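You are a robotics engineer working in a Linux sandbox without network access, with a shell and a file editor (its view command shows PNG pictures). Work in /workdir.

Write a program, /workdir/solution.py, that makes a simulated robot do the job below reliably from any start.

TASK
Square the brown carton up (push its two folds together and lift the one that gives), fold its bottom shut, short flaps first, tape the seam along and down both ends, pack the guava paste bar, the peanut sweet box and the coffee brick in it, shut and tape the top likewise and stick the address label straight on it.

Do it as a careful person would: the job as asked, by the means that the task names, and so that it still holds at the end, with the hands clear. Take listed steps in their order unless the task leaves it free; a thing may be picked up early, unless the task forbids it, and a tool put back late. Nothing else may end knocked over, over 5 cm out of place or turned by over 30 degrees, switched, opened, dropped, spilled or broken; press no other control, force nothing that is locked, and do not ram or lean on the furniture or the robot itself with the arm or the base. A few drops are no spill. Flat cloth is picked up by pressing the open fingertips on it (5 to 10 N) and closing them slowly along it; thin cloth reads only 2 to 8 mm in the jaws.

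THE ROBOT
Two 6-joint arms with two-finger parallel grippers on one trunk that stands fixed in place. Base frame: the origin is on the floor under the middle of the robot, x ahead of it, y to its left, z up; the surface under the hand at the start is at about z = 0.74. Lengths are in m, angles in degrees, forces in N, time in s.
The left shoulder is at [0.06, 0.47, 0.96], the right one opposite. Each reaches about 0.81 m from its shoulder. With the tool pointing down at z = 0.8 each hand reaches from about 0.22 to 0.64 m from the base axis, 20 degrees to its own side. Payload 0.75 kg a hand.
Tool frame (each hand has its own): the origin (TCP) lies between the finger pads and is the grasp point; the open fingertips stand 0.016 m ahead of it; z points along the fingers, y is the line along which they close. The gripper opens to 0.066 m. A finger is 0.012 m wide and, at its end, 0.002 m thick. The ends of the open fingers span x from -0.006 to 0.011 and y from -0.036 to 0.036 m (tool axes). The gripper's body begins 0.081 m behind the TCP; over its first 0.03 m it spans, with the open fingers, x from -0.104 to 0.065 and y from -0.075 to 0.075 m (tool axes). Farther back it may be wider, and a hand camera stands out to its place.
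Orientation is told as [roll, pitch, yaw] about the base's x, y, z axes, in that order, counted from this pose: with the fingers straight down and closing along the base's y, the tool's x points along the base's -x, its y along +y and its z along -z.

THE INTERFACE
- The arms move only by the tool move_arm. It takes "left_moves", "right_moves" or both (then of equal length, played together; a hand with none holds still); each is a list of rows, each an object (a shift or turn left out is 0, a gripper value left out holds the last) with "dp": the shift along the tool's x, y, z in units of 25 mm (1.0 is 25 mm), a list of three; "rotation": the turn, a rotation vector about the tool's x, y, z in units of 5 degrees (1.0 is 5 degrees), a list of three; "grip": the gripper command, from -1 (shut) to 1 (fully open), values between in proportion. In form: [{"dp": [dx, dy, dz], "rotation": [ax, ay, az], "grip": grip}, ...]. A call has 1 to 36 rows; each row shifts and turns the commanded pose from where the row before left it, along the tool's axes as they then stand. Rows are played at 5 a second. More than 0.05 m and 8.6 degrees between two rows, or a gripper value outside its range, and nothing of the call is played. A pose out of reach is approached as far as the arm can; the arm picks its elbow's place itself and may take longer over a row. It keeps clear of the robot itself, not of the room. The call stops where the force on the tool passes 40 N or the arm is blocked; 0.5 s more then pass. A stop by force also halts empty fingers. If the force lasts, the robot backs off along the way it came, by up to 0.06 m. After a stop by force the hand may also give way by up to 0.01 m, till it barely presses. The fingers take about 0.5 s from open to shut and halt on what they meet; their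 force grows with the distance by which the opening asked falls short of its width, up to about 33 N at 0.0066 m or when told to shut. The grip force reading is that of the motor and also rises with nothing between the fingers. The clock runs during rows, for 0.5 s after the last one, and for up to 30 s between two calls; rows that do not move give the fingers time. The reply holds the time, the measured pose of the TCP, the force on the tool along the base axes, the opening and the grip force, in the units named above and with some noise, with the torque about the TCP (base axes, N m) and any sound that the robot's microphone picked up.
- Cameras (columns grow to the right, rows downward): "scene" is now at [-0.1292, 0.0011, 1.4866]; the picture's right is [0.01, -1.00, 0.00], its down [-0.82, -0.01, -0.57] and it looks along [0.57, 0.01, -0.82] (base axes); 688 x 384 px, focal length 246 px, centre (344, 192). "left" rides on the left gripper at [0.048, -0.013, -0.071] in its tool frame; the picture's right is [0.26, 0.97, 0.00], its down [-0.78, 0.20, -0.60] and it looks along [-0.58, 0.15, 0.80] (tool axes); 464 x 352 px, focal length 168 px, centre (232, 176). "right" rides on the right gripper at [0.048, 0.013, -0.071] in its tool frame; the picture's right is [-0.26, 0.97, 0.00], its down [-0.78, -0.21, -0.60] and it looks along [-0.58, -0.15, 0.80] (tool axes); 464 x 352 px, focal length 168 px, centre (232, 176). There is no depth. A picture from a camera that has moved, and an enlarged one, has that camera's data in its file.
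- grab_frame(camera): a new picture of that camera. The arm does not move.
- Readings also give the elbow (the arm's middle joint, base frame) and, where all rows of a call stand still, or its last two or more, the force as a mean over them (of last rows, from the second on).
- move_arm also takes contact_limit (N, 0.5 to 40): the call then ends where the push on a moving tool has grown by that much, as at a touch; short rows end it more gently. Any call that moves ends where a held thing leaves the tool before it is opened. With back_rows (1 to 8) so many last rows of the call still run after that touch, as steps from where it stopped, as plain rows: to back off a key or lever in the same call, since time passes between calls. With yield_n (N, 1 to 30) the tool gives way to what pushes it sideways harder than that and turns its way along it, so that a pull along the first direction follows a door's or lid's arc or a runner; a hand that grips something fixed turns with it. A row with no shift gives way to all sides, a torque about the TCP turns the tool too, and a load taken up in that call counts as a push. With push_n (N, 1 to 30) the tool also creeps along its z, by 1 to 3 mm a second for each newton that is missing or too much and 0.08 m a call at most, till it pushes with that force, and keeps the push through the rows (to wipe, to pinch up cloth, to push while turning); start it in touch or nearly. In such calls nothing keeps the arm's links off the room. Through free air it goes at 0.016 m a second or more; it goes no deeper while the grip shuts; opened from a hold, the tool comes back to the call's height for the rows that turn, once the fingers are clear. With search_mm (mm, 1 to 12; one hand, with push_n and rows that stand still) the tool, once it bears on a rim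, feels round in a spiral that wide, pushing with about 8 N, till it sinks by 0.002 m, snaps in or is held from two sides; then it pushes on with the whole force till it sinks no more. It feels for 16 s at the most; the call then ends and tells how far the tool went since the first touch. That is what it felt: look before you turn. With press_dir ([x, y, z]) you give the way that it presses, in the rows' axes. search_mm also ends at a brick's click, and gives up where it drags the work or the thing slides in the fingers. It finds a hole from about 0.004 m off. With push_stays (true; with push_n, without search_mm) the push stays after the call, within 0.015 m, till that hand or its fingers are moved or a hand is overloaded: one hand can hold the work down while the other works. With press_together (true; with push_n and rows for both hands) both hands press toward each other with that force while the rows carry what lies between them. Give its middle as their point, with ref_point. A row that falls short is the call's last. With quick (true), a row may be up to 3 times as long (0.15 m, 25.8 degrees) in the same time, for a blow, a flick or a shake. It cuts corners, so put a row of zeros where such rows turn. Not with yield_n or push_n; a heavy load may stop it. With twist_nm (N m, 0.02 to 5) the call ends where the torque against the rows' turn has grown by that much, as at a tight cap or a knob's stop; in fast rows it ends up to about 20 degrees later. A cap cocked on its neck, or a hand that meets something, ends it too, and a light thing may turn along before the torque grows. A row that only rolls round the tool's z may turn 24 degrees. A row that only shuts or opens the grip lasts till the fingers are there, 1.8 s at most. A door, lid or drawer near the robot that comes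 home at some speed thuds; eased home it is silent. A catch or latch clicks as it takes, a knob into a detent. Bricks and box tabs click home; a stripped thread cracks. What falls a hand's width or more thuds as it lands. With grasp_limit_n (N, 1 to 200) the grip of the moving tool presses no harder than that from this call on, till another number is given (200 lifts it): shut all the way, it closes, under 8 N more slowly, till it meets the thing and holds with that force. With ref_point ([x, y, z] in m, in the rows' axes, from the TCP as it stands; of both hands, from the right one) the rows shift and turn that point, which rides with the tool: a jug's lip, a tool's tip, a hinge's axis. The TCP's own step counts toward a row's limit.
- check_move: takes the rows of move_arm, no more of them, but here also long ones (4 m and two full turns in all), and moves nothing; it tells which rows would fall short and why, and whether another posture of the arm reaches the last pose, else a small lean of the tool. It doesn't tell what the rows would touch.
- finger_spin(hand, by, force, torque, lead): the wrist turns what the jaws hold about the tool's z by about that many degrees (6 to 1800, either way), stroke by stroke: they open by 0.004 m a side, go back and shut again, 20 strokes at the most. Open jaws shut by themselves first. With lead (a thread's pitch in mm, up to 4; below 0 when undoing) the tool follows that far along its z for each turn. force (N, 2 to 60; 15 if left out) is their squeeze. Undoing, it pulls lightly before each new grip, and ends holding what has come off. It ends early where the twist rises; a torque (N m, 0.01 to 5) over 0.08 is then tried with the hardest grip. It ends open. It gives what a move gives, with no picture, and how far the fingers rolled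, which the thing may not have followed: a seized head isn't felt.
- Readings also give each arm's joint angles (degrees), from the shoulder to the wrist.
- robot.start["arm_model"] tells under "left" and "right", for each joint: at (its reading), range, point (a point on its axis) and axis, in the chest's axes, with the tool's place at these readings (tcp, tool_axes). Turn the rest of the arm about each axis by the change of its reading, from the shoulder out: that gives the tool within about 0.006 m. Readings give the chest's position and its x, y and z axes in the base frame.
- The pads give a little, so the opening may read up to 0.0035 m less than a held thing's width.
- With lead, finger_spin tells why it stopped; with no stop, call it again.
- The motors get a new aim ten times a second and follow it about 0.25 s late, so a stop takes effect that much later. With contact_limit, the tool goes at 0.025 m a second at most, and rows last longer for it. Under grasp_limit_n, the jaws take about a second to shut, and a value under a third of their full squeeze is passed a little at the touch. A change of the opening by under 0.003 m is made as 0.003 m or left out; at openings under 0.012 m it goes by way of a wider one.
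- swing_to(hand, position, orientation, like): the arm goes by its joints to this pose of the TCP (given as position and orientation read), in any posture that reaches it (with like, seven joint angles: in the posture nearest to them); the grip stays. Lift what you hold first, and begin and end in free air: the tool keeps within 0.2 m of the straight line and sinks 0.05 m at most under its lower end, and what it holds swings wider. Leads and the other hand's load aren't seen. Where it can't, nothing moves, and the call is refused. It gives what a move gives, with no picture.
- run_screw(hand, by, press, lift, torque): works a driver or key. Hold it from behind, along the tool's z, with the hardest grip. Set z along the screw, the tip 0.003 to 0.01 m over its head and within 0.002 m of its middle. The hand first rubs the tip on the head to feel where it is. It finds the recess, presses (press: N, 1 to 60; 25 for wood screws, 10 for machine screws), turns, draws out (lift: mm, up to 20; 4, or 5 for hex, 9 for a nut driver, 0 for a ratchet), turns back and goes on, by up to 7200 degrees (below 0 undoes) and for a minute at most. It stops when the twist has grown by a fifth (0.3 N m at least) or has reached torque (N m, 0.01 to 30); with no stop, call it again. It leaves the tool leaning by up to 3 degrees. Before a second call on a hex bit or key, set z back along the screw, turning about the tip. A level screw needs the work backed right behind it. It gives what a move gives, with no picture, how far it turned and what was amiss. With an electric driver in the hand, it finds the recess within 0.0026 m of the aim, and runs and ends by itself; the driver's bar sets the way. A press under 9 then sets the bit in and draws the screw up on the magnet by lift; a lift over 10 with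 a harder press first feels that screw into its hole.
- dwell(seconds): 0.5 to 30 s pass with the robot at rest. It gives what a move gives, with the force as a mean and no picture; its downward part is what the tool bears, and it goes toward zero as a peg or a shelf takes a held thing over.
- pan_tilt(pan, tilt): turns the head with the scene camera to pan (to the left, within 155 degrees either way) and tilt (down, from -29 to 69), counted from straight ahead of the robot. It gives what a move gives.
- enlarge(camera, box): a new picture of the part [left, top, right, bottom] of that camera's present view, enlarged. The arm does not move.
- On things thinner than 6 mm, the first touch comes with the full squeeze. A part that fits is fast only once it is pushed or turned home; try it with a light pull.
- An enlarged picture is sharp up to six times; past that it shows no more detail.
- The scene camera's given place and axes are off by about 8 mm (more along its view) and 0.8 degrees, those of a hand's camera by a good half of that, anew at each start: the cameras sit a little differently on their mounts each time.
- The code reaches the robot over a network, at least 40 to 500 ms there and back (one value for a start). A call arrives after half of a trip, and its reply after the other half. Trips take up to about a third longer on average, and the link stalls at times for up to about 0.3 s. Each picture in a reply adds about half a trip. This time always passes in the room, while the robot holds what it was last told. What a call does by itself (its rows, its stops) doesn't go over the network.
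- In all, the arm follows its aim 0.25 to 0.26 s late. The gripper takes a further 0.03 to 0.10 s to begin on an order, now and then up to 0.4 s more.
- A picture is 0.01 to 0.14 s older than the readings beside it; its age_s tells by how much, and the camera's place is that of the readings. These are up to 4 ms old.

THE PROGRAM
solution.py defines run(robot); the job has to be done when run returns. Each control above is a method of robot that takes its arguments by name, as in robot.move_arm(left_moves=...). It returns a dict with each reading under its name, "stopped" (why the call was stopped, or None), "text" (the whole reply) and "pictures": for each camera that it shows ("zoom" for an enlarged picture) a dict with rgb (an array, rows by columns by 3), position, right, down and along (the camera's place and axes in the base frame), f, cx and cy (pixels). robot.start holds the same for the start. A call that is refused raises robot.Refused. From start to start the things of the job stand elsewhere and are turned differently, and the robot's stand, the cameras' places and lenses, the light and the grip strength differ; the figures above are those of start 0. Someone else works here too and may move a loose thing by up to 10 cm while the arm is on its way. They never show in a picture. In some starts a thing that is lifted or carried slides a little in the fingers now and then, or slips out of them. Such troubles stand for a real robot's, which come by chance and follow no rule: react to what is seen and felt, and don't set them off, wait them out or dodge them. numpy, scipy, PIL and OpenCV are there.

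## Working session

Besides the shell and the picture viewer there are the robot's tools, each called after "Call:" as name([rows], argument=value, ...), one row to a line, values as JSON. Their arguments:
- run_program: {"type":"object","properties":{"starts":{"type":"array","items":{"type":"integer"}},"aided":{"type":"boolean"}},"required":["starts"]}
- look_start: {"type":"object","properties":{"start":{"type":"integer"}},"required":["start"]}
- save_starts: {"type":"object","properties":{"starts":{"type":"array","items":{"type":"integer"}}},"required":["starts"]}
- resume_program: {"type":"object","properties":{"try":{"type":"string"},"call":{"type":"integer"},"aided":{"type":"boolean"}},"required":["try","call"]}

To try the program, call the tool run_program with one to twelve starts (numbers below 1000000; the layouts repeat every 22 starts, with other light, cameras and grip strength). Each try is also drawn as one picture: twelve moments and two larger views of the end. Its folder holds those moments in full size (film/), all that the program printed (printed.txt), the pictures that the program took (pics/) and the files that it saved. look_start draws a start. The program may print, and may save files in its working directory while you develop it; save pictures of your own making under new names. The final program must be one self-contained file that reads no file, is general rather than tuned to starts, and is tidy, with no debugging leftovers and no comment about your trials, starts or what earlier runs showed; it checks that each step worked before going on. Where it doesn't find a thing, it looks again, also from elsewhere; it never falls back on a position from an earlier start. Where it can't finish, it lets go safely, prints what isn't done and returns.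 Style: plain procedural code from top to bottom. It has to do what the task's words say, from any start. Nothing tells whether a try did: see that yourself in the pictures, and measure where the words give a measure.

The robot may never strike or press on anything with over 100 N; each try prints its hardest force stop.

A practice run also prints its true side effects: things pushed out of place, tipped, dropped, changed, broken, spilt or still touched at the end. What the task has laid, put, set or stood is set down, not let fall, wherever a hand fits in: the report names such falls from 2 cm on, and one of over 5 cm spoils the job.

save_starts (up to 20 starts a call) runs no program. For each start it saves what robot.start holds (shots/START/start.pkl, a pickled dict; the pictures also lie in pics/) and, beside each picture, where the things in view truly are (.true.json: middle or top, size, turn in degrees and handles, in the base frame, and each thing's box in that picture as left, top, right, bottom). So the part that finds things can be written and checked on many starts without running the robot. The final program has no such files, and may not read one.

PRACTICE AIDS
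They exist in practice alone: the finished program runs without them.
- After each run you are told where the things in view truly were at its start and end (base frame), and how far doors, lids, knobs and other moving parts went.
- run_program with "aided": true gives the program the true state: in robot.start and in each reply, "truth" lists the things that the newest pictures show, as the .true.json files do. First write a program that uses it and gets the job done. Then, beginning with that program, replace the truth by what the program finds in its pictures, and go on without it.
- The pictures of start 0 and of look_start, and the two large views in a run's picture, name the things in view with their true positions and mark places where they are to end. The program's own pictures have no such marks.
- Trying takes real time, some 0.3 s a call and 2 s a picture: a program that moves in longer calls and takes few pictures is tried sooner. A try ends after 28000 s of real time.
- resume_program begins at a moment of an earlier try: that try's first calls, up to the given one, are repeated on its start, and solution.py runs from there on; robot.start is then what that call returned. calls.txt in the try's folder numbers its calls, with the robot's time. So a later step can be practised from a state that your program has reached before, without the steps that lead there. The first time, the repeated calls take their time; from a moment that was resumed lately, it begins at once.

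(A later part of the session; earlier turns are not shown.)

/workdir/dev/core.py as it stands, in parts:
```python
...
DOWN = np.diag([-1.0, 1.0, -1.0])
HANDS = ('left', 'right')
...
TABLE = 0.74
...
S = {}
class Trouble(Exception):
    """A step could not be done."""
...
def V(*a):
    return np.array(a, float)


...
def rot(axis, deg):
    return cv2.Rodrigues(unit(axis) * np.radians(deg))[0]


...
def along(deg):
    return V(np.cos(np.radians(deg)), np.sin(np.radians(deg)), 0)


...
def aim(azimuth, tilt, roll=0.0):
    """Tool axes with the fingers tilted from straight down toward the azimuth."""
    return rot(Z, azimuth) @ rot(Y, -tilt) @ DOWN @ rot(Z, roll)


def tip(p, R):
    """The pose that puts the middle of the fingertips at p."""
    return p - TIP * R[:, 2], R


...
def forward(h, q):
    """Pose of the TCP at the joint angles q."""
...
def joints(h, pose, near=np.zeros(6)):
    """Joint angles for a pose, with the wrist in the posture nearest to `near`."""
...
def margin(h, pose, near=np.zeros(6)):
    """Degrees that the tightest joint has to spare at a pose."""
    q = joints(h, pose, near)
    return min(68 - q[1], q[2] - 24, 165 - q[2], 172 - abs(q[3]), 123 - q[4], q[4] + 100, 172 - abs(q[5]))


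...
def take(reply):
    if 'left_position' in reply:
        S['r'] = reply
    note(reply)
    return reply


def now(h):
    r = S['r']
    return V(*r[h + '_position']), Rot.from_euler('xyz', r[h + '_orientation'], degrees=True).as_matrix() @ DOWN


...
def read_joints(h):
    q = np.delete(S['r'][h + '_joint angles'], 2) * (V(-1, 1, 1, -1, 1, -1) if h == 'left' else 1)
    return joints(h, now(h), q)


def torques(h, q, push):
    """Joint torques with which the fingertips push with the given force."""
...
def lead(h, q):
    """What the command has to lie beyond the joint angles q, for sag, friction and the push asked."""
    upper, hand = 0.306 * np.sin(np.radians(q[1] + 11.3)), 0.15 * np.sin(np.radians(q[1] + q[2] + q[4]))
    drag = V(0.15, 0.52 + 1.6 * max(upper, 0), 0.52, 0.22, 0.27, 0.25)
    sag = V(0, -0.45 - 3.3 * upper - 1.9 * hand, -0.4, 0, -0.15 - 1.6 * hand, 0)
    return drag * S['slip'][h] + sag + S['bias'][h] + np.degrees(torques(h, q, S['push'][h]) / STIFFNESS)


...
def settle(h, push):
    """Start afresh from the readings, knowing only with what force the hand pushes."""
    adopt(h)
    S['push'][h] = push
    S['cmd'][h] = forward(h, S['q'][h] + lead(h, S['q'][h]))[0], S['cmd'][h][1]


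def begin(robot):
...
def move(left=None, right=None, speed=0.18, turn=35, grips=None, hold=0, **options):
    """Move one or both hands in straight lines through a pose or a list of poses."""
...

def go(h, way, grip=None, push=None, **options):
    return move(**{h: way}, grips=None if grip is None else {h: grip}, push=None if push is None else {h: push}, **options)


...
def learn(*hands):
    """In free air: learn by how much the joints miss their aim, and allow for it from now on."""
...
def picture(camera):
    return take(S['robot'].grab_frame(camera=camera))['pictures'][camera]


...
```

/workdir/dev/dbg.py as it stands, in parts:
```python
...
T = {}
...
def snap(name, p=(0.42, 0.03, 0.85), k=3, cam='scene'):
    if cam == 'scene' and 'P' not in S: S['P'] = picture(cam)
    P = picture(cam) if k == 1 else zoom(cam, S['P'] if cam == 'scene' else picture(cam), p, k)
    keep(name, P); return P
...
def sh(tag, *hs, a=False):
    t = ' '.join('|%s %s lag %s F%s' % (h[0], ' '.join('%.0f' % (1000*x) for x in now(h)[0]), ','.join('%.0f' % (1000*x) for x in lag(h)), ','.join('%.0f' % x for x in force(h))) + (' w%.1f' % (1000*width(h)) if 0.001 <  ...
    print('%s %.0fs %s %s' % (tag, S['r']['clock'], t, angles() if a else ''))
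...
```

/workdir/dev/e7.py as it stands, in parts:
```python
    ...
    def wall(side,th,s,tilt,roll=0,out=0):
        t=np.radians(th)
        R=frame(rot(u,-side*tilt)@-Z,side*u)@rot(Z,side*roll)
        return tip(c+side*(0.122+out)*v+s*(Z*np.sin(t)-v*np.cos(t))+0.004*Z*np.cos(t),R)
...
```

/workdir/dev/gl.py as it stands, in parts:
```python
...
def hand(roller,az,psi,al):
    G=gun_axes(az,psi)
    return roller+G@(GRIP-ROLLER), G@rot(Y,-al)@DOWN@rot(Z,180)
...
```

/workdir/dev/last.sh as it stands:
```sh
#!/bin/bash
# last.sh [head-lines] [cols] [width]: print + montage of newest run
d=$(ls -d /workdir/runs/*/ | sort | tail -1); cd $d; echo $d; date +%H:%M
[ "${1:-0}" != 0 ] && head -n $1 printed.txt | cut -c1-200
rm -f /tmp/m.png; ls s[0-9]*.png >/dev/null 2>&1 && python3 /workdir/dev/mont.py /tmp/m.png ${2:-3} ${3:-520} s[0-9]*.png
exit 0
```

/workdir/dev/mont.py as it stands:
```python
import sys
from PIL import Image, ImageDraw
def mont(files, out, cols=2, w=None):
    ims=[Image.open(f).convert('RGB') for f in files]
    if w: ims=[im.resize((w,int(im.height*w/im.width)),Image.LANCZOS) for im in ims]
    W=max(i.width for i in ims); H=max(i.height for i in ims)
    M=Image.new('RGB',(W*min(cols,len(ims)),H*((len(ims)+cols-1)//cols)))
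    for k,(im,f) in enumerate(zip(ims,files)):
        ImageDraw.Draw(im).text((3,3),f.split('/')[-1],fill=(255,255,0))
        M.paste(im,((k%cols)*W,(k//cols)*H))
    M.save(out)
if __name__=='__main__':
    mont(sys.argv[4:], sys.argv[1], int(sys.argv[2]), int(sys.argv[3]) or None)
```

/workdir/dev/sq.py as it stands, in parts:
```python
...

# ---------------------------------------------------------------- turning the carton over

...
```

View /tmp/m.png

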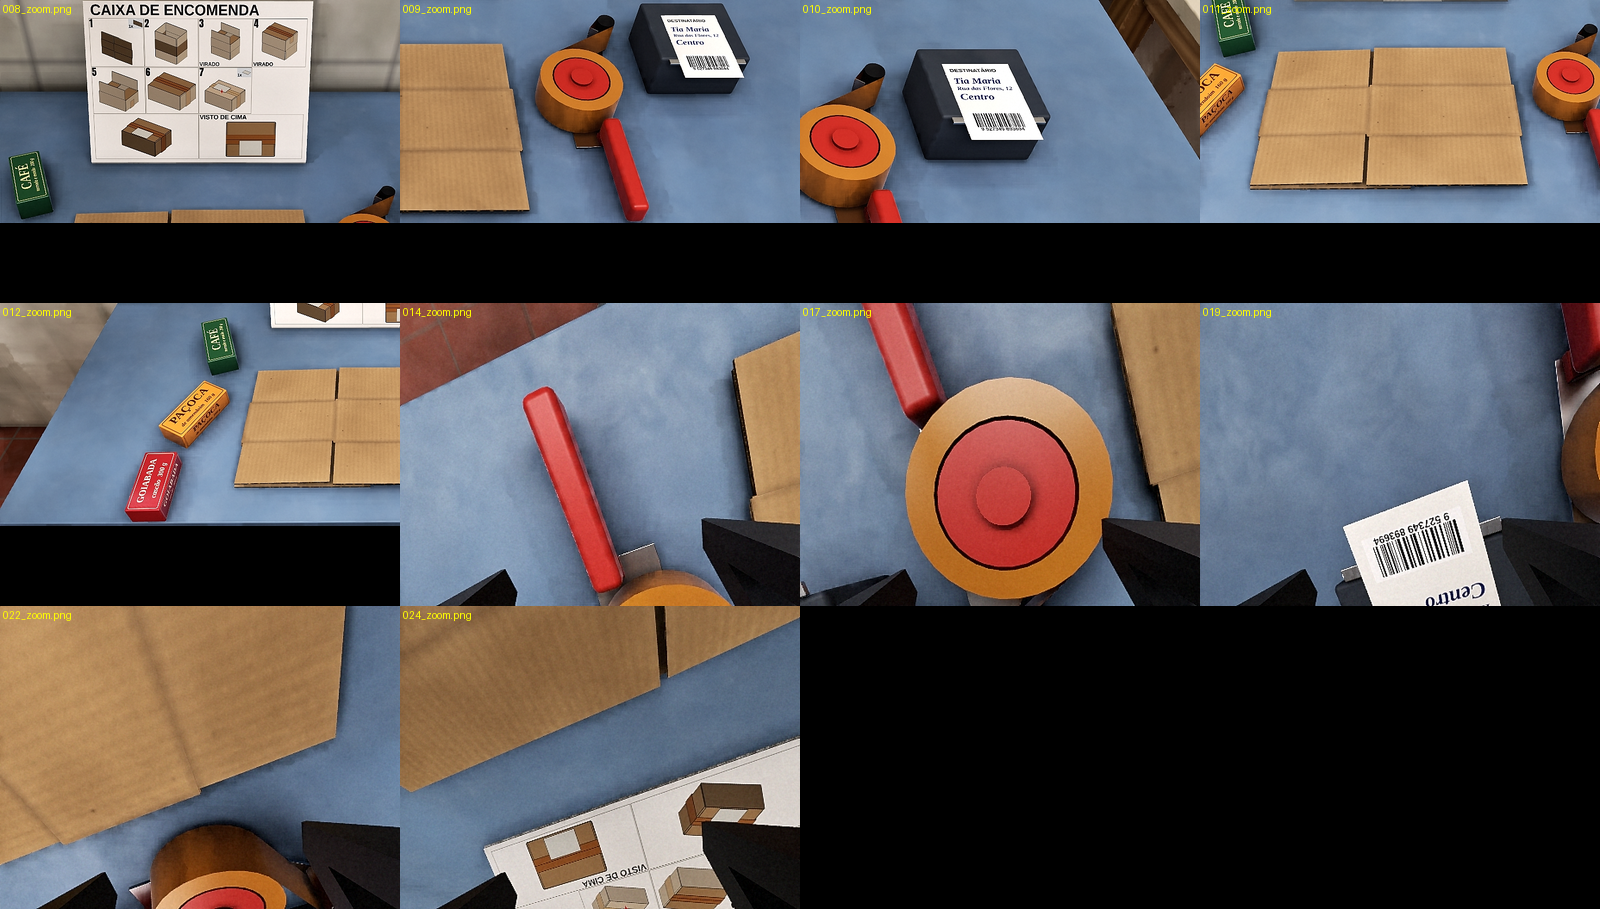

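```bash
cd /workdir/dev; cat > k3.py <<'E'
exec(open('core.py').read())
np.set_printoptions(precision=0,suppress=True,linewidth=200)
def cl(side,m,phi,reach=0.1235):
    z=-side*Y; x=-(rot(Y,phi)@Z)
    return tip(m+side*reach*Y,np.stack([x,np.cross(z,x),z],1))
for h,side in zip(HANDS,(1,-1)):
  for near in (np.zeros(6),V(0,0,0,-90,0,0),V(0,0,0,90,0,0)):
    q=near
    print(h,near[3])
    for phi,m in ((-90,V(.40,0,.875)),(-45,V(.40,0,.875)),(0,V(.43,0,.96)),(45,V(.47,0,.876)),(90,V(.47,0,.876))):
        q=joints(h,cl(side,m,phi),q); print('  ',phi,q,round(margin(h,cl(side,m,phi),q)))
  print(joints(h,(V(.4,side*.2,1.0),DOWN)))
E
python3 k3.py; python3 -c "
import pickle;d=pickle.load(open('/workdir/shots/0/start.pkl','rb'))
for j in d['arm_model']['left']['joints'] if 'joints' in d['arm_model']['left'] else d['arm_model']['left']: print(j)"
```

```text
left 0.0
   -90 [-21.  41. 115.  71. -81.  67.] 19
   -45 [-21.  41. 115.  71. -81.  22.] 19
   0 [-19.  30. 111.  75. -78. -38.] 22
   45 [-18.  47.  99.  75. -80. -78.] 20
   90 [ -18.   47.   99.   75.  -80. -123.] 20
left -90.0
   -90 [ -21.   41.  115. -109.   81. -113.] 27
   -45 [ -21.   41.  115. -109.   81. -158.] 14
   0 [ -19.   30.  111. -105.   78. -218.] -46
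   45 [ -18.   47.   99. -105.   80. -258.] -86
   90 [ -18.   47.   99. -105.   80. -303.] -131
left 90.0
   -90 [-21.  41. 115.  71. -81.  67.] 19
   -45 [-21.  41. 115.  71. -81.  22.] 19
   0 [-19.  30. 111.  75. -78. -38.] 22
   45 [-18.  47.  99.  75. -80. -78.] 20
   90 [ -18.   47.   99.   75.  -80. -123.] 20
[-38.  15.  81.   0.  83. -38.]
right 0.0
   -90 [ 21.  41. 115. -71. -81. -67.] 19
   -45 [ 21.  41. 115. -71. -81. -22.] 19
   0 [ 19.  30. 111. -75. -78.  38.] 22
   45 [ 18.  47.  99. -75. -80.  78.] 20
   90 [ 18.  47.  99. -75. -80. 123.] 20
right -90.0
   -90 [ 21.  41. 115. -71. -81. -67.] 19
   -45 [ 21.  41. 115. -71. -81. -22.] 19
   0 [ 19.  30. 111. -75. -78.  38.] 22
   45 [ 18.  47.  99. -75. -80.  78.] 20
   90 [ 18.  47.  99. -75. -80. 123.] 20
right 90.0
   -90 [ 21.  41. 115. 109.  81. 113.] 27
   -45 [ 21.  41. 115. 109.  81. 158.] 14
   0 [ 19.  30. 111. 105.  78. 218.] -46
   45 [ 18.  47.  99. 105.  80. 258.] -86
   90 [ 18.  47.  99. 105.  80. 303.] -131
[38. 15. 81.  0. 83. 38.]
at
range
point
axis
slides
tcp
tool_axes
```

```bash
cd /workdir/dev; python3 - <<'E'
s=open('core.py').read()
s=s.replace('''def go(h, way,''','''def swing(h, pose, near=np.zeros(6)):
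    """Go to a pose by the joints, into the wrist posture nearest to `near`."""
    q = joints(h, pose, near)
    S['slip'][h], S['bias'][h], S['push'][h] = np.clip((q - S['q'][h]) / 0.2, -1, 1), np.zeros(6), np.zeros(3)
    p, R = forward(h, q + lead(h, q))
    reply = take(S['robot'].swing_to(hand=h, position=p.tolist(), like=np.insert(q * SENSE[h], 2, 0).tolist(),
                                     orientation=Rot.from_matrix(R @ DOWN).as_euler('xyz', degrees=True).tolist()))
    S['goal'][h], S['q'][h], S['cmd'][h] = pose, q, (p, R)
    S['drifted'].discard(h)
    if reply['stopped']:
        raise Trouble('the %s arm met something' % h)


def go(h, way,''')
s=s.replace("np.delete(S['r'][h + '_joint angles'], 2) * (V(-1, 1, 1, -1, 1, -1) if h == 'left' else 1)","np.delete(S['r'][h + '_joint angles'], 2) * SENSE[h]")
s=s.replace("S = {}\n","SENSE = {'left': np.array([-1, 1, 1, -1, 1, -1]), 'right': np.ones(6)}\nS = {}\n")
s=s.replace('''    upper, hand = 0.306 * np.sin(np.radians(q[1] + 11.3)), 0.15 * np.sin(np.radians(q[1] + q[2] + q[4]))
''','''    upper, hand = 0.306 * np.sin(np.radians(q[1] + 11.3)), 0.7 * torques(h, q, -Z)
    hand[1] = 0.15 * forward(h, q)[1][:, 2] @ along(q[0])
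''').replace("- 1.9 * hand, -0.4, 0, -0.15 - 1.6 * hand, 0)","- 1.9 * hand[1], -0.4, -1.6 * hand[3], -0.15 * np.cos(np.radians(q[3])) - 1.6 * hand[4], 0)")
open('core.py','w').write(s)
s=open('sq.py').read()
i=s.index('# ---------------------------------------------------------------- turning')
open('sq.py','w').write(s[:i])
E
cat > turn.py <<'E'

# ---------------------------------------------------------------- turning the carton over

def clamp_pose(side, point, axis, reach, roll):
    """A level hand with its fingertips on the wall that lies `reach` from the point."""
    z, x = -side * axis, -rot(axis, roll) @ Z
    return tip(point + side * reach * axis, np.stack([x, np.cross(z, x), z], 1))


def together(way, axis, squeeze, **options):
    return move(**{h: [w[h] for w in way] for h in HANDS}, push_n=squeeze, press_together=True,
                push={h: -side * squeeze * axis for h, side in zip(HANDS, (1, -1))}, **options)


def stand(c):
    def hands(middle, pitch, reach=0.1235):
        point = middle + rot(Y, pitch) @ V(0, 0, 0.04)
        return {h: clamp_pose(side, point, Y, reach, pitch - 45) for h, side in zip(HANDS, (1, -1))}
    m = c + 0.0885 * Z
    for h, side in zip(HANDS, (1, -1)):
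        swing(h, hands(m + 0.17 * Z, 0, 0.2)[h], V(0, 0, 0, side * 80, 0, 0))
    sh('swung',*HANDS); print(read_joints('left'),read_joints('right'))
    move(**hands(m + 0.03 * Z, 0, 0.16), grips={'left': 0.8, 'right': 0.8})
    move(**hands(m, 0, 0.145), speed=0.05, hold=1); sh('pre',*HANDS); learn(*HANDS)
    move(**hands(m, 0, 0.128), speed=0.04, hold=1); sh('pre',*HANDS,a=True)
    together([hands(m, 0)], Y, 10, speed=0.005, hold=8); sh('clamp',*HANDS,a=True)
    def lifted(pitch, gap):
        a = np.radians(pitch)
        return hands(V(c[0] + (0.42 - c[0]) * pitch / 90, 0, TABLE + 0.136 * np.sin(a) + 0.0885 * np.cos(a) + gap), pitch)
    together([lifted(0, 0.025)], Y, 10, speed=0.04); sh('up',*HANDS,a=True)
    if T['inside']['top'][2]<0.835: raise SystemExit
    together([lifted(p, 0.025) for p in (15, 30, 45)], Y, 10, speed=0.06, turn=25); sh('45',*HANDS,a=True); snap('45')
    together([lifted(p, 0.025) for p in (60, 75, 90)], Y, 10, speed=0.06, turn=25); sh('90',*HANDS,a=True); snap('90')
    together([lifted(90, -0.002)], Y, 10, speed=0.03, hold=2); sh('low',*HANDS,a=True)
    for h, side in zip(HANDS, (1, -1)):
        settle(h, -10 * side * Y)
    move(**{h: (now(h)[0] + side * 0.015 * Y, now(h)[1]) for h, side in zip(HANDS, (1, -1))}, push={h: 0 * Z for h in HANDS}, speed=0.02); sh('open',*HANDS,a=True)
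    move(**hands(V(0.42, 0, 1.0), 90, 0.2)); sh('free',a=True); snap('stood')
E
cat > e14.py <<'E'
def run(robot):
    begin(robot)
    picture('scene')
    move(left=(V(0.38,0.22,1.05),DOWN),right=(V(0.38,-0.22,1.05),DOWN))
    stand(V(0.404,0,0.74))
E
cat core.py dbg.py turn.py e14.py > ../solution.py
```

```text
(no output)
```

Call:
resume_program(try="033_start5", call=22, aided=true)

```text
start 5: the program crashed; ended at 62 s after 9 calls; force stops 0; side effects: yd carton right is still touched; yd carton left is still touched; picture: runs/039_start5/film.png
truly, at the start (base frame, m): brown carton middle [0.386, 0.149, 0.742], turned -90.0 degrees; guava paste bar middle [0.328, 0.419, 0.759], turned 126.0 degrees; brown carton inside top [0.342, 0.149, 0.828], turned -90.0 degrees; peanut sweet box middle [0.555, 0.333, 0.759], turned -58.0 degrees; coffee brick middle [0.679, 0.294, 0.761], turned -110.0 degrees; address label middle [0.41, -0.486, 0.815], turned -89.0 degrees; brown carton left wall middle [0.386, 0.184, 0.749], turned to 2.0 degrees (shut 90.0, open 0.0); brown carton left top flap middle [0.476, 0.185, 0.749], turned to 0.0 degrees (shut 90.0, open 0.0); brown carton left bottom flap middle [0.296, 0.184, 0.749], turned to 0.0 degrees (shut 90.0, open 0.0); brown carton back bottom flap middle [0.293, -0.021, 0.752], turned to 0.0 degrees (shut 90.0, open 0.0); brown carton front top flap middle [0.48, 0.149, 0.742], turned to 0.0 degrees (shut 90.0, open 0.0); brown carton back wall middle [0.387, -0.021, 0.752], turned to 178.0 degrees (shut 90.0, open 0.0); brown carton front bottom flap middle [0.293, 0.148, 0.742], turned to 0.0 degrees (shut 90.0, open 0.0); brown carton back top flap middle [0.481, -0.02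, 0.752], turned to 0.0 degrees (shut 90.0, open 0.0)
truly, at the end (base frame, m): brown carton middle [0.41, -0.009, 0.764], turned -90.0 degrees; guava paste bar middle [0.328, 0.419, 0.759], turned 126.0 degrees; peanut sweet box middle [0.555, 0.333, 0.759], turned -58.0 degrees; coffee brick middle [0.679, 0.294, 0.761], turned -110.0 degrees; address label middle [0.41, -0.486, 0.815], turned -89.0 degrees; brown carton left wall middle [0.409, 0.119, 0.85], turned to 93.4 degrees (shut 90.0, open 0.0); brown carton right wall middle [0.41, -0.124, 0.852], turned to 93.4 degrees (shut 90.0, open 0.0); brown carton left top flap middle [0.499, 0.12, 0.85], turned to 0.0 degrees (shut 90.0, open 0.0); brown carton right top flap middle [0.5, -0.124, 0.852], turned to -0.1 degrees (shut 90.0, open 0.0); brown carton left bottom flap middle [0.319, 0.119, 0.85], turned to 0.0 degrees (shut 90.0, open 0.0); brown carton right bottom flap middle [0.32, -0.125, 0.852], turned to -0.1 degrees (shut 90.0, open 0.0); brown carton back wall middle [0.409, 0.003, 0.938], turned to 86.6 degrees (shut 90.0, open 0.0); brown carton back top flap middle [0.503, 0.004, 0.938], turned to 0.1 degrees (shut 90.0, open 0.0); brown carton back bottom flap middle [0.315, 0.003, 0.937], turned to 0.1 degrees (shut 90.0, open 0.0); brown carton front top flap middle [0.504, -0.008, 0.765], turned to 0.3 degrees (shut 90.0, open 0.0); brown carton front bottom flap middle [0.316, -0.009, 0.765], turned to 1.0 degrees (shut 90.0, open 0.0)
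truly, parts that move: brown carton left wall turns from 90 (shut) to 0 (open) degrees: 2 at the start, 2 to 93.4 on the way, 93.4 at the end; brown carton left top flap turns from 90 (shut) to 0 (open) degrees: 0 at the start, 0 to 0 on the way, 0 at the end; brown carton left bottom flap turns from 90 (shut) to 0 (open) degrees: 0 at the start, 0 to 0 on the way, 0 at the end; brown carton back bottom flap turns from 90 (shut) to 0 (open) degrees: 0 at the start, 0 to 0.1 on the way, 0.1 at the end; brown carton front top flap turns from 90 (shut) to 0 (open) degrees: 0 at the start, 0 to 0.3 on the way, 0.3 at the end; brown carton back wall turns from 90 (shut) to 0 (open) degrees: 178 at the start, 86.6 to 178 on the way, 86.6 at the end; brown carton front bottom flap turns from 90 (shut) to 0 (open) degrees: 0 at the start, 0 to 1 on the way, 1 at the end; brown carton back top flap turns from 90 (shut) to 0 (open) degrees: 0 at the start, 0 to 0.1 on the way, 0.1 at the end
swung 53s |l 403 216 1036 lag 1,-0,3 F2,-0,2 |r 403 -216 1036 lag 1,0,2 F1,1,2 
[ -8.9903  12.9679 119.3816  84.2506 -83.3102  -2.2367] [  9.0192  12.8331 119.4644 -84.1006 -83.1379   2.4715]
pre 56s |l 405 161 872 lag -1,-0,-4 F-5,2,5 w59.1 |r 405 -160 872 lag -1,-0,-3 F-4,-1,4 w59.1 
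pre 57s |l 406 143 867 lag -2,1,2 F-5,2,4 w59.1 |r 404 -143 868 lag 0,-1,1 F-5,-2,4 w59.1 lw=92 rw=92 br[404, 0, 742] -90.0
clamp 60s |l 414 132 866 lag -10,7,2 F-3,15,6 w58.4 |r 413 -133 867 lag -9,-6,2 F-1,-13,4 w58.4 lw=90 rw=90 br[414, -1, 742] -90.0
up 62s |l 410 132 887 lag -6,7,6 F6,12,-9 w59.1 |r 409 -132 890 lag -5,-7,4 F5,-12,-7 w58.7 fbf=1 lw=93 rw=93 br[410, -9, 764] -90.0
Traceback (most recent call last):
  File "solution.py", line 387, in run
    stand(V(0.404,0,0.74))
    ~~~~~^^^^^^^^^^^^^^^^^
  File "solution.py", line 375, in stand
    if T['inside']['top'][2]<0.835: raise SystemExit
       ~^^^^^^^^^^
KeyError: 'inside'
```

```bash
cd /workdir/dev; sed -i "s/if T\['inside'\]\['top'\]\[2\]<0.835: raise SystemExit/if T['left wall']['centre'][2]<0.84: raise SystemExit/" turn.py
cat >> dbg.py <<'E'
def run(robot):
    import traceback
    begin(robot)
    try: main(robot)
    except BaseException as e:
        print('ABORT', repr(e), [ (f.name,f.lineno) for f in traceback.extract_tb(e.__traceback__)][1:])
    robot.pan_tilt(pan=150,tilt=-25); robot.grab_frame(camera='scene')
E
cat > e14.py <<'E'
def main(robot):
    picture('scene')
    move(left=(V(0.38,0.22,1.05),DOWN),right=(V(0.38,-0.22,1.05),DOWN))
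    stand(V(0.404,0,0.74))
E
cat core.py dbg.py turn.py e14.py > ../solution.py
```

```text
(no output)
```

Call:
resume_program(try="033_start5", call=22, aided=true)

```text
start 5: the program ran to its end; ended at 75 s after 20 calls; force stops 0; side effects: none; picture: runs/040_start5/film.png
truly, at the start (base frame, m): brown carton middle [0.386, 0.149, 0.742], turned -90.0 degrees; guava paste bar middle [0.328, 0.419, 0.759], turned 126.0 degrees; brown carton inside top [0.342, 0.149, 0.828], turned -90.0 degrees; peanut sweet box middle [0.555, 0.333, 0.759], turned -58.0 degrees; coffee brick middle [0.679, 0.294, 0.761], turned -110.0 degrees; address label middle [0.41, -0.486, 0.815], turned -89.0 degrees; brown carton left wall middle [0.386, 0.184, 0.749], turned to 2.0 degrees (shut 90.0, open 0.0); brown carton left top flap middle [0.476, 0.185, 0.749], turned to 0.0 degrees (shut 90.0, open 0.0); brown carton left bottom flap middle [0.296, 0.184, 0.749], turned to 0.0 degrees (shut 90.0, open 0.0); brown carton back bottom flap middle [0.293, -0.021, 0.752], turned to 0.0 degrees (shut 90.0, open 0.0); brown carton front top flap middle [0.48, 0.149, 0.742], turned to 0.0 degrees (shut 90.0, open 0.0); brown carton back wall middle [0.387, -0.021, 0.752], turned to 178.0 degrees (shut 90.0, open 0.0); brown carton front bottom flap middle [0.293, 0.148, 0.742], turned to 0.0 degrees (shut 90.0, open 0.0); brown carton back top flap middle [0.481, -0.02, 0.752], turned to 0.0 degrees (shut 90.0, open 0.0)
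truly, at the end (base frame, m): brown carton middle [0.342, -0.004, 0.876], turned -91.0 degrees; guava paste bar middle [0.328, 0.419, 0.759], turned 126.0 degrees; peanut sweet box middle [0.555, 0.333, 0.759], turned -58.0 degrees; coffee brick middle [0.679, 0.294, 0.761], turned -110.0 degrees; brown carton left bottom flap middle [0.432, 0.119, 0.966], turned to -0.0 degrees (shut 90.0, open 0.0); brown carton right bottom flap middle [0.427, -0.125, 0.966], turned to -0.1 degrees (shut 90.0, open 0.0); brown carton left wall middle [0.432, 0.119, 0.876], turned to 92.0 degrees (shut 90.0, open 0.0); brown carton right wall middle [0.427, -0.125, 0.876], turned to 92.0 degrees (shut 90.0, open 0.0); brown carton back bottom flap middle [0.516, -0.002, 0.97], turned to 0.0 degrees (shut 90.0, open 0.0); brown carton left top flap middle [0.432, 0.119, 0.787], turned to 0.0 degrees (shut 90.0, open 0.0); brown carton right top flap middle [0.427, -0.125, 0.787], turned to -0.1 degrees (shut 90.0, open 0.0); brown carton front bottom flap middle [0.343, -0.004, 0.97], turned to 1.0 degrees (shut 90.0, open 0.0); brown carton back wall middle [0.516, -0.002, 0.876], turned to 88.0 degrees (shut 90.0, open 0.0); red tape gun middle [0.495, -0.309, 0.769], turned -5.0 degrees; brown carton front top flap middle [0.343, -0.004, 0.783], turned to 0.6 degrees (shut 90.0, open 0.0); leaflet middle [0.828, -0.103, 0.873], turned -85.0 degrees
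truly, parts that move: brown carton left wall turns from 90 (shut) to 0 (open) degrees: 2 at the start, 2 to 93.9 on the way, 92 at the end; brown carton left top flap turns from 90 (shut) to 0 (open) degrees: 0 at the start, 0 to 0 on the way, 0 at the end; brown carton left bottom flap turns from 90 (shut) to 0 (open) degrees: 0 at the start, 0 to 0 on the way, -0 at the end; brown carton back bottom flap turns from 90 (shut) to 0 (open) degrees: 0 at the start, 0 to 0.1 on the way, 0 at the end; brown carton front top flap turns from 90 (shut) to 0 (open) degrees: 0 at the start, 0 to 0.6 on the way, 0.6 at the end; brown carton back wall turns from 90 (shut) to 0 (open) degrees: 178 at the start, 86.1 to 178 on the way, 88 at the end; brown carton front bottom flap turns from 90 (shut) to 0 (open) degrees: 0 at the start, 0 to 1 on the way, 1 at the end; brown carton back top flap turns from 90 (shut) to 0 (open) degrees: 0 at the start, 0 to 0.3 on the way, 0.3 at the end
swung 53s |l 403 216 1036 lag 1,-0,3 F2,-0,2 |r 403 -216 1036 lag 1,0,2 F1,1,2 
[ -8.9903  12.9679 119.3816  84.2506 -83.3102  -2.2367] [  9.0192  12.8331 119.4644 -84.1006 -83.1379   2.4715]
pre 56s |l 405 161 872 lag -1,-0,-4 F-5,2,5 w59.1 |r 404 -160 871 lag -0,-0,-3 F-4,-2,4 w59.1 
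pre 57s |l 405 143 867 lag -1,1,2 F-5,2,4 w59.1 |r 405 -142 868 lag -1,-1,0 F-4,-2,3 w59.1 lw=92 rw=92 br[404, 0, 742] -90.0
clamp 60s |l 414 132 866 lag -10,7,2 F2,13,4 w58.4 |r 415 -133 868 lag -11,-6,1 F1,-12,4 w58.4 lw=90 rw=90 br[415, -2, 742] -90.0
up 62s |l 410 132 888 lag -6,7,5 F6,11,-9 w59.1 |r 410 -132 890 lag -6,-7,3 F6,-11,-8 w58.7 fbf=1 lw=94 rw=94 br[410, -9, 764] -90.0
45 64s |l 445 132 947 lag -5,7,5 F-0,13,-6 w58.7 |r 445 -132 949 lag -5,-7,3 F-2,-13,-4 w58.7 lw=93 rw=93 in[385, -7, 969] -91.0
90 67s |l 462 131 898 lag -2,8,3 F-6,13,4 w58.7 |r 461 -130 899 lag -1,-9,2 F-6,-11,4 w58.7 lw=93 rw=93 in[431, -5, 969] -92.0
low 69s |l 464 131 870 lag -4,8,3 F-6,13,4 w58.7 |r 462 -130 872 lag -2,-9,2 F-5,-13,3 w58.7 lw=94 rw=94 in[433, -6, 941] -92.0
open 70s |l 462 144 872 lag 2,2,-2 F8,-3,-7 w59.1 |r 459 -145 872 lag 3,0,-1 F7,3,-7 w59.1 lw=92 rw=92 in[429, -6, 921] -91.0
free 72s  fbf=1 lw=92 rw=92 in[429, -6, 921] -91.0
```

```bash
cd /workdir/dev; cat ../runs/040_start5/calls.txt | tail -22 | cut -c1-100; sed -i '/robot.pan_tilt(pan=150/d' dbg.py
cat > flap.py <<'E'

# ---------------------------------------------------------------- flaps

def poke(p, azimuth, tilt, roll=0.0):
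    return tip(p, aim(azimuth, tilt, roll))


def fold_short(m, yaw, rim):
    """Fold both short flaps in at once, far enough that they stay down. m is the middle of the carton on the table."""
    def hands(angle, r=0.065, lift=0.0):
        poses = {}
        for h, out in zip(HANDS, (yaw + 90, yaw - 90)):
            a, e = np.radians(angle), along(out)
            p = m + (0.122 - r * np.sin(a) + 0.005 * np.cos(a)) * e + (rim - 0.003 + r * np.cos(a) + 0.005 * np.sin(a) + lift) * Z
            poses[h] = poke(p, out + 180, np.interp(angle, (0, 90), (55, 36)))
        return poses
    def way(*angles):
        return {h: [hands(a)[h] for a in angles] for h in HANDS}
    move(**hands(-25, lift=0.03), grips={'left': -1, 'right': -1})
    move(**hands(-12), speed=0.05); learn(*HANDS)
    for a in ((0,15,30,45),(60,75,90),(105,115),(125,)):
        move(**way(*a), speed=0.06, hold=1); sh('fold%d'%a[-1],*HANDS,a=True)
    snap('short')
    take(S['robot'].dwell(seconds=6))
    move(**way(110, 95, 80, 65), speed=0.06); sh('back',*HANDS,a=True)
    move(**hands(65, lift=0.09)); sh('free',*HANDS,a=True)


def spin(m, start, end, height):
    """Turn the standing carton to the left on the spot, with a fingertip on either long wall."""
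    def hands(yaw, out=0.0, lift=0.0):
        return {h: poke(m + side * (0.085 * along(yaw + 90) + (0.092 + out) * along(yaw)) + (height + lift) * Z,
                        -side * 90 - 35 + 0.6 * yaw, 55) for h, side in zip(HANDS, (1, -1))}
    move(**{h: [(hands(start, 0.02, z)[h][0] + side * 0.07 * Y, hands(start)[h][1]) for z in (0.14, 0.0)] + [hands(start, 0.02)[h]] for h, side in zip(HANDS, (1, -1))})
    learn(*HANDS)
    move(**{h: [hands(y)[h] for y in np.linspace(start, end, 7)] for h in HANDS}, speed=0.05, hold=1); sh('spun',*HANDS,a=True)
    move(**hands(end, 0.03))


def fold_long(m, yaw, rim):
    def hands(angle, r=0.055, out=0.0):
        poses = {}
        for h, side in zip(HANDS, (1, -1)):
            a, n = np.radians(angle), side * along(yaw)
            p = m + (0.087 + out - r * np.sin(a) + 0.005 * np.cos(a)) * n + (rim + r * np.cos(a) + 0.005 * np.sin(a)) * Z
            poses[h] = poke(p, -side * 90 + (10 if side > 0 else -20), 52)
        return poses
    def way(*angles):
        return {h: [hands(a)[h] for a in angles] for h in HANDS}
    move(**hands(0, out=0.02)); learn(*HANDS)
    for a in ((0,15,30,45),(60,75),(90,),(97,)):
        move(**way(*a), speed=0.06, hold=1); sh('fold%d'%a[-1],*HANDS,a=True)
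    snap('long')
    take(S['robot'].dwell(seconds=15))
    move(**way(75, 60, 45, 30, 20), speed=0.06); sh('back',*HANDS,a=True)
    take(S['robot'].dwell(seconds=5)); snap('back'); sh('later',a=True)
E
cat > e15.py <<'E'
def main(robot):
    m=V(0.429,-0.003,0.74)
    for h,side in zip(HANDS,(1,-1)): swing(h,poke(V(0.42,side*0.2,1.05),-side*90,45))
    fold_short(m,-1,0.186)
    spin(m,-1,65,0.15); snap('spun')
    picture('scene'); m=V(*((V(*T['left wall']['centre'])+V(*T['right wall']['centre']))/2)[:2],0.74); print(m,T['inside']['yaw'])
    fold_long(m,65,0.186)
E
cat core.py dbg.py flap.py e15.py > ../solution.py
```

```text
21 40.9 s move_arm
22 40.9 s grab_frame
23 41.0 s grab_frame
24 44.5 s move_arm
25 48.7 s swing_to
26 52.8 s swing_to
27 54.4 s move_arm
28 56.0 s move_arm
29 57.4 s move_arm
30 60.5 s move_arm
31 61.9 s move_arm
32 64.3 s move_arm
33 64.4 s grab_frame
34 64.5 s enlarge
35 66.9 s move_arm
36 67.0 s enlarge
37 69.0 s move_arm
38 70.4 s move_arm
39 72.0 s move_arm
40 72.1 s enlarge
41 75.0 s pan_tilt
42 75.0 s grab_frame
```

Call:
resume_program(try="040_start5", call=40, aided=true)

```text
start 5: the program ran to its end; ended at 138 s after 28 calls; force stops 1, the hardest at 40 N; side effects: none; picture: runs/041_start5/film.png
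truly, at the start (base frame, m): brown carton middle [0.386, 0.149, 0.742], turned -90.0 degrees; guava paste bar middle [0.328, 0.419, 0.759], turned 126.0 degrees; brown carton inside top [0.342, 0.149, 0.828], turned -90.0 degrees; peanut sweet box middle [0.555, 0.333, 0.759], turned -58.0 degrees; coffee brick middle [0.679, 0.294, 0.761], turned -110.0 degrees; address label middle [0.41, -0.486, 0.815], turned -89.0 degrees; brown carton left wall middle [0.386, 0.184, 0.749], turned to 2.0 degrees (shut 90.0, open 0.0); brown carton left top flap middle [0.476, 0.185, 0.749], turned to 0.0 degrees (shut 90.0, open 0.0); brown carton left bottom flap middle [0.296, 0.184, 0.749], turned to 0.0 degrees (shut 90.0, open 0.0); brown carton back bottom flap middle [0.293, -0.021, 0.752], turned to 0.0 degrees (shut 90.0, open 0.0); brown carton front top flap middle [0.48, 0.149, 0.742], turned to 0.0 degrees (shut 90.0, open 0.0); brown carton back wall middle [0.387, -0.021, 0.752], turned to 178.0 degrees (shut 90.0, open 0.0); brown carton front bottom flap middle [0.293, 0.148, 0.742], turned to 0.0 degrees (shut 90.0, open 0.0); brown carton back top flap middle [0.481, -0.02, 0.752], turned to 0.0 degrees (shut 90.0, open 0.0)
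truly, at the end (base frame, m): brown carton middle [0.276, -0.033, 0.876], turned -64.0 degrees; guava paste bar middle [0.328, 0.419, 0.759], turned 126.0 degrees; brown carton inside top [0.354, 0.005, 0.921], turned -64.0 degrees; peanut sweet box middle [0.555, 0.333, 0.759], turned -58.0 degrees; coffee brick middle [0.679, 0.294, 0.761], turned -110.0 degrees; address label middle [0.41, -0.486, 0.815], turned -89.0 degrees; brown carton right bottom flap middle [0.395, -0.076, 0.95], turned to 51.3 degrees (shut 90.0, open 0.0); brown carton back bottom flap middle [0.434, 0.037, 0.97], turned to 0.9 degrees (shut 90.0, open 0.0); brown carton right wall middle [0.409, -0.107, 0.876], turned to 87.9 degrees (shut 90.0, open 0.0); brown carton front bottom flap middle [0.275, -0.034, 0.97], turned to -1.5 degrees (shut 90.0, open 0.0); brown carton back wall middle [0.434, 0.038, 0.876], turned to 92.1 degrees (shut 90.0, open 0.0); brown carton left bottom flap middle [0.315, 0.081, 0.95], turned to 52.0 degrees (shut 90.0, open 0.0); brown carton left wall middle [0.301, 0.112, 0.876], turned to 87.9 degrees (shut 90.0, open 0.0); brown carton right top flap middle [0.409, -0.107, 0.787], turned to -0.1 degrees (shut 90.0, open 0.0); brown carton back top flap middle [0.435, 0.038, 0.783], turned to -1.3 degrees (shut 90.0, open 0.0); brown carton front top flap middle [0.277, -0.033, 0.783], turned to 1.7 degrees (shut 90.0, open 0.0)
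truly, parts that move: brown carton left wall turns from 90 (shut) to 0 (open) degrees: 2 at the start, 2 to 93.9 on the way, 87.9 at the end; brown carton left top flap turns from 90 (shut) to 0 (open) degrees: 0 at the start, 0 to 0 on the way, 0 at the end; brown carton left bottom flap turns from 90 (shut) to 0 (open) degrees: 0 at the start, 0 to 89.4 on the way, 52 at the end; brown carton back bottom flap turns from 90 (shut) to 0 (open) degrees: 0 at the start, -1 to 5.2 on the way, 0.9 at the end; brown carton front top flap turns from 90 (shut) to 0 (open) degrees: 0 at the start, -9 to 1.7 on the way, 1.7 at the end; brown carton back wall turns from 90 (shut) to 0 (open) degrees: 178 at the start, 86.1 to 178 on the way, 92.1 at the end; brown carton front bottom flap turns from 90 (shut) to 0 (open) degrees: 0 at the start, -1.5 to 1 on the way, -1.5 at the end; brown carton back top flap turns from 90 (shut) to 0 (open) degrees: 0 at the start, -2.8 to 9.6 on the way, -1.3 at the end
fold45 84s |l 442 96 988 lag -11,-9,-4 F-6,9,1 |r 439 -103 987 lag -11,9,-3 F-6,-8,1 fbf=1 lbf=29 rbf=28 lw=92 rw=92 in[429, -7, 921] -91.0
fold90 86s |l 434 62 950 lag -4,1,-9 F-3,3,5 |r 432 -67 948 lag -4,-2,-8 F-5,-5,4 fbf=1 lbf=78 rbf=76 btf=-3 lw=91 rw=91 in[421, -7, 921] -91.0
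fold115 88s |l 439 61 942 lag -9,6,-29 F6,-4,21 |r 437 -66 938 lag -9,-7,-26 F1,3,19 bbf=3 fbf=1 lbf=86 rbf=86 btf=1 lw=91 rw=91 in[428, -7, 921] -91.0
fold125 89s |l 441 62 939 lag -11,10,-37 F10,-9,26 |r 437 -67 936 lag -10,-11,-34 F4,5,26 bbf=5 fbf=1 lbf=89 rbf=88 btf=3 lw=91 rw=91 in[430, -7, 921] -91.0
back 98s |l 431 74 966 lag -1,-2,0 F9,-8,-1 |r 430 -80 965 lag -2,1,1 F9,6,-2 bbf=1 fbf=1 lbf=58 rbf=56 lw=91 rw=91 in[423, -6, 921] -91.0
free 99s |l 433 74 1056 lag -3,-1,1 F1,-1,-4 |r 429 -80 1058 lag -1,2,-1 F1,1,-3 bbf=1 fbf=1 lbf=52 rbf=51 lw=91 rw=91 in[423, -6, 921] -91.0
  !reach left [0.5299 0.1457 1.0419] [-19.  57.  16. -56. 109.  82.]
  stop: right hand out of reach, approached as far as the arm can
  !reach left [0.5224 0.0969 0.8919] [-23.  72.  16. -55. 101.  95.]
  stop: right hand out of reach, approached as far as the arm can
spun 104s |l 522 100 915 lag 0,0,0 F1,0,-3 |r 323 -105 901 lag 0,0,0 F5,-11,3 lbf=52 rbf=51 lw=88 rw=88 in[428, 6, 921] -89.0
[0.419 0.003 0.74 ] -48.0
fold45 110s |l 445 63 983 lag -6,-1,-5 F2,-0,2 |r 393 -58 976 lag -0,3,2 F-4,-4,2 lbf=52 rbf=51 lw=87 rw=87 br[286, -28, 876] -64.0
fold75 112s |l 459 66 978 lag -27,-19,-24 F4,10,22 |r 411 -46 974 lag -11,5,-19 F-6,-13,16 lbf=52 rbf=51 btf=7 ftf=-7 lw=87 rw=87 br[295, -23, 876] -63.0
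fold90 113s |l 464 67 979 lag -33,-23,-39 F-3,19,30 |r 416 -44 973 lag -15,6,-32 F-2,-11,25 lbf=52 rbf=51 btf=10 ftf=-9 lw=87 rw=87 br[298, -22, 876] -63.0
  stop: row 2 (left hand): passed its limit at 40 N 
fold97 114s |l 466 68 980 lag 0,0,0 F0,0,3 |r 417 -43 973 lag 0,0,0 F2,2,0 lbf=52 rbf=52 btf=9 ftf=-2 lw=87 rw=87 br[298, -22, 877] -63.0
back 132s |l 449 78 1001 lag -1,3,-12 F4,-4,-3 |r 387 -75 998 lag -3,1,-9 F6,7,-1 fbf=-2 lbf=52 rbf=51 btf=-1 ftf=2 lw=88 rw=88 br[276, -33, 876] -64.0
later 138s  fbf=-2 lbf=52 rbf=51 btf=-1 ftf=2 lw=88 rw=88 in[354, 5, 921] -64.0
```

```bash
cd /workdir/dev; python3 -c "
import pickle;d=pickle.load(open('/workdir/shots/0/start.pkl','rb'))
for h in ('left','right'): print(d['arm_model'][h]['range'])"; ./last.sh 0 3 520
```

```text
[[-175.0, 175.0], [-104.0, 70.0], [0.0, 0.0], [2.0, 178.0], [-175.0, 175.0], [-105.0, 126.0], [-175.0, 175.0]]
[[-175.0, 175.0], [-104.0, 70.0], [0.0, 0.0], [2.0, 178.0], [-175.0, 175.0], [-105.0, 126.0], [-175.0, 175.0]]
/workdir/runs/041_start5/
03:47
```

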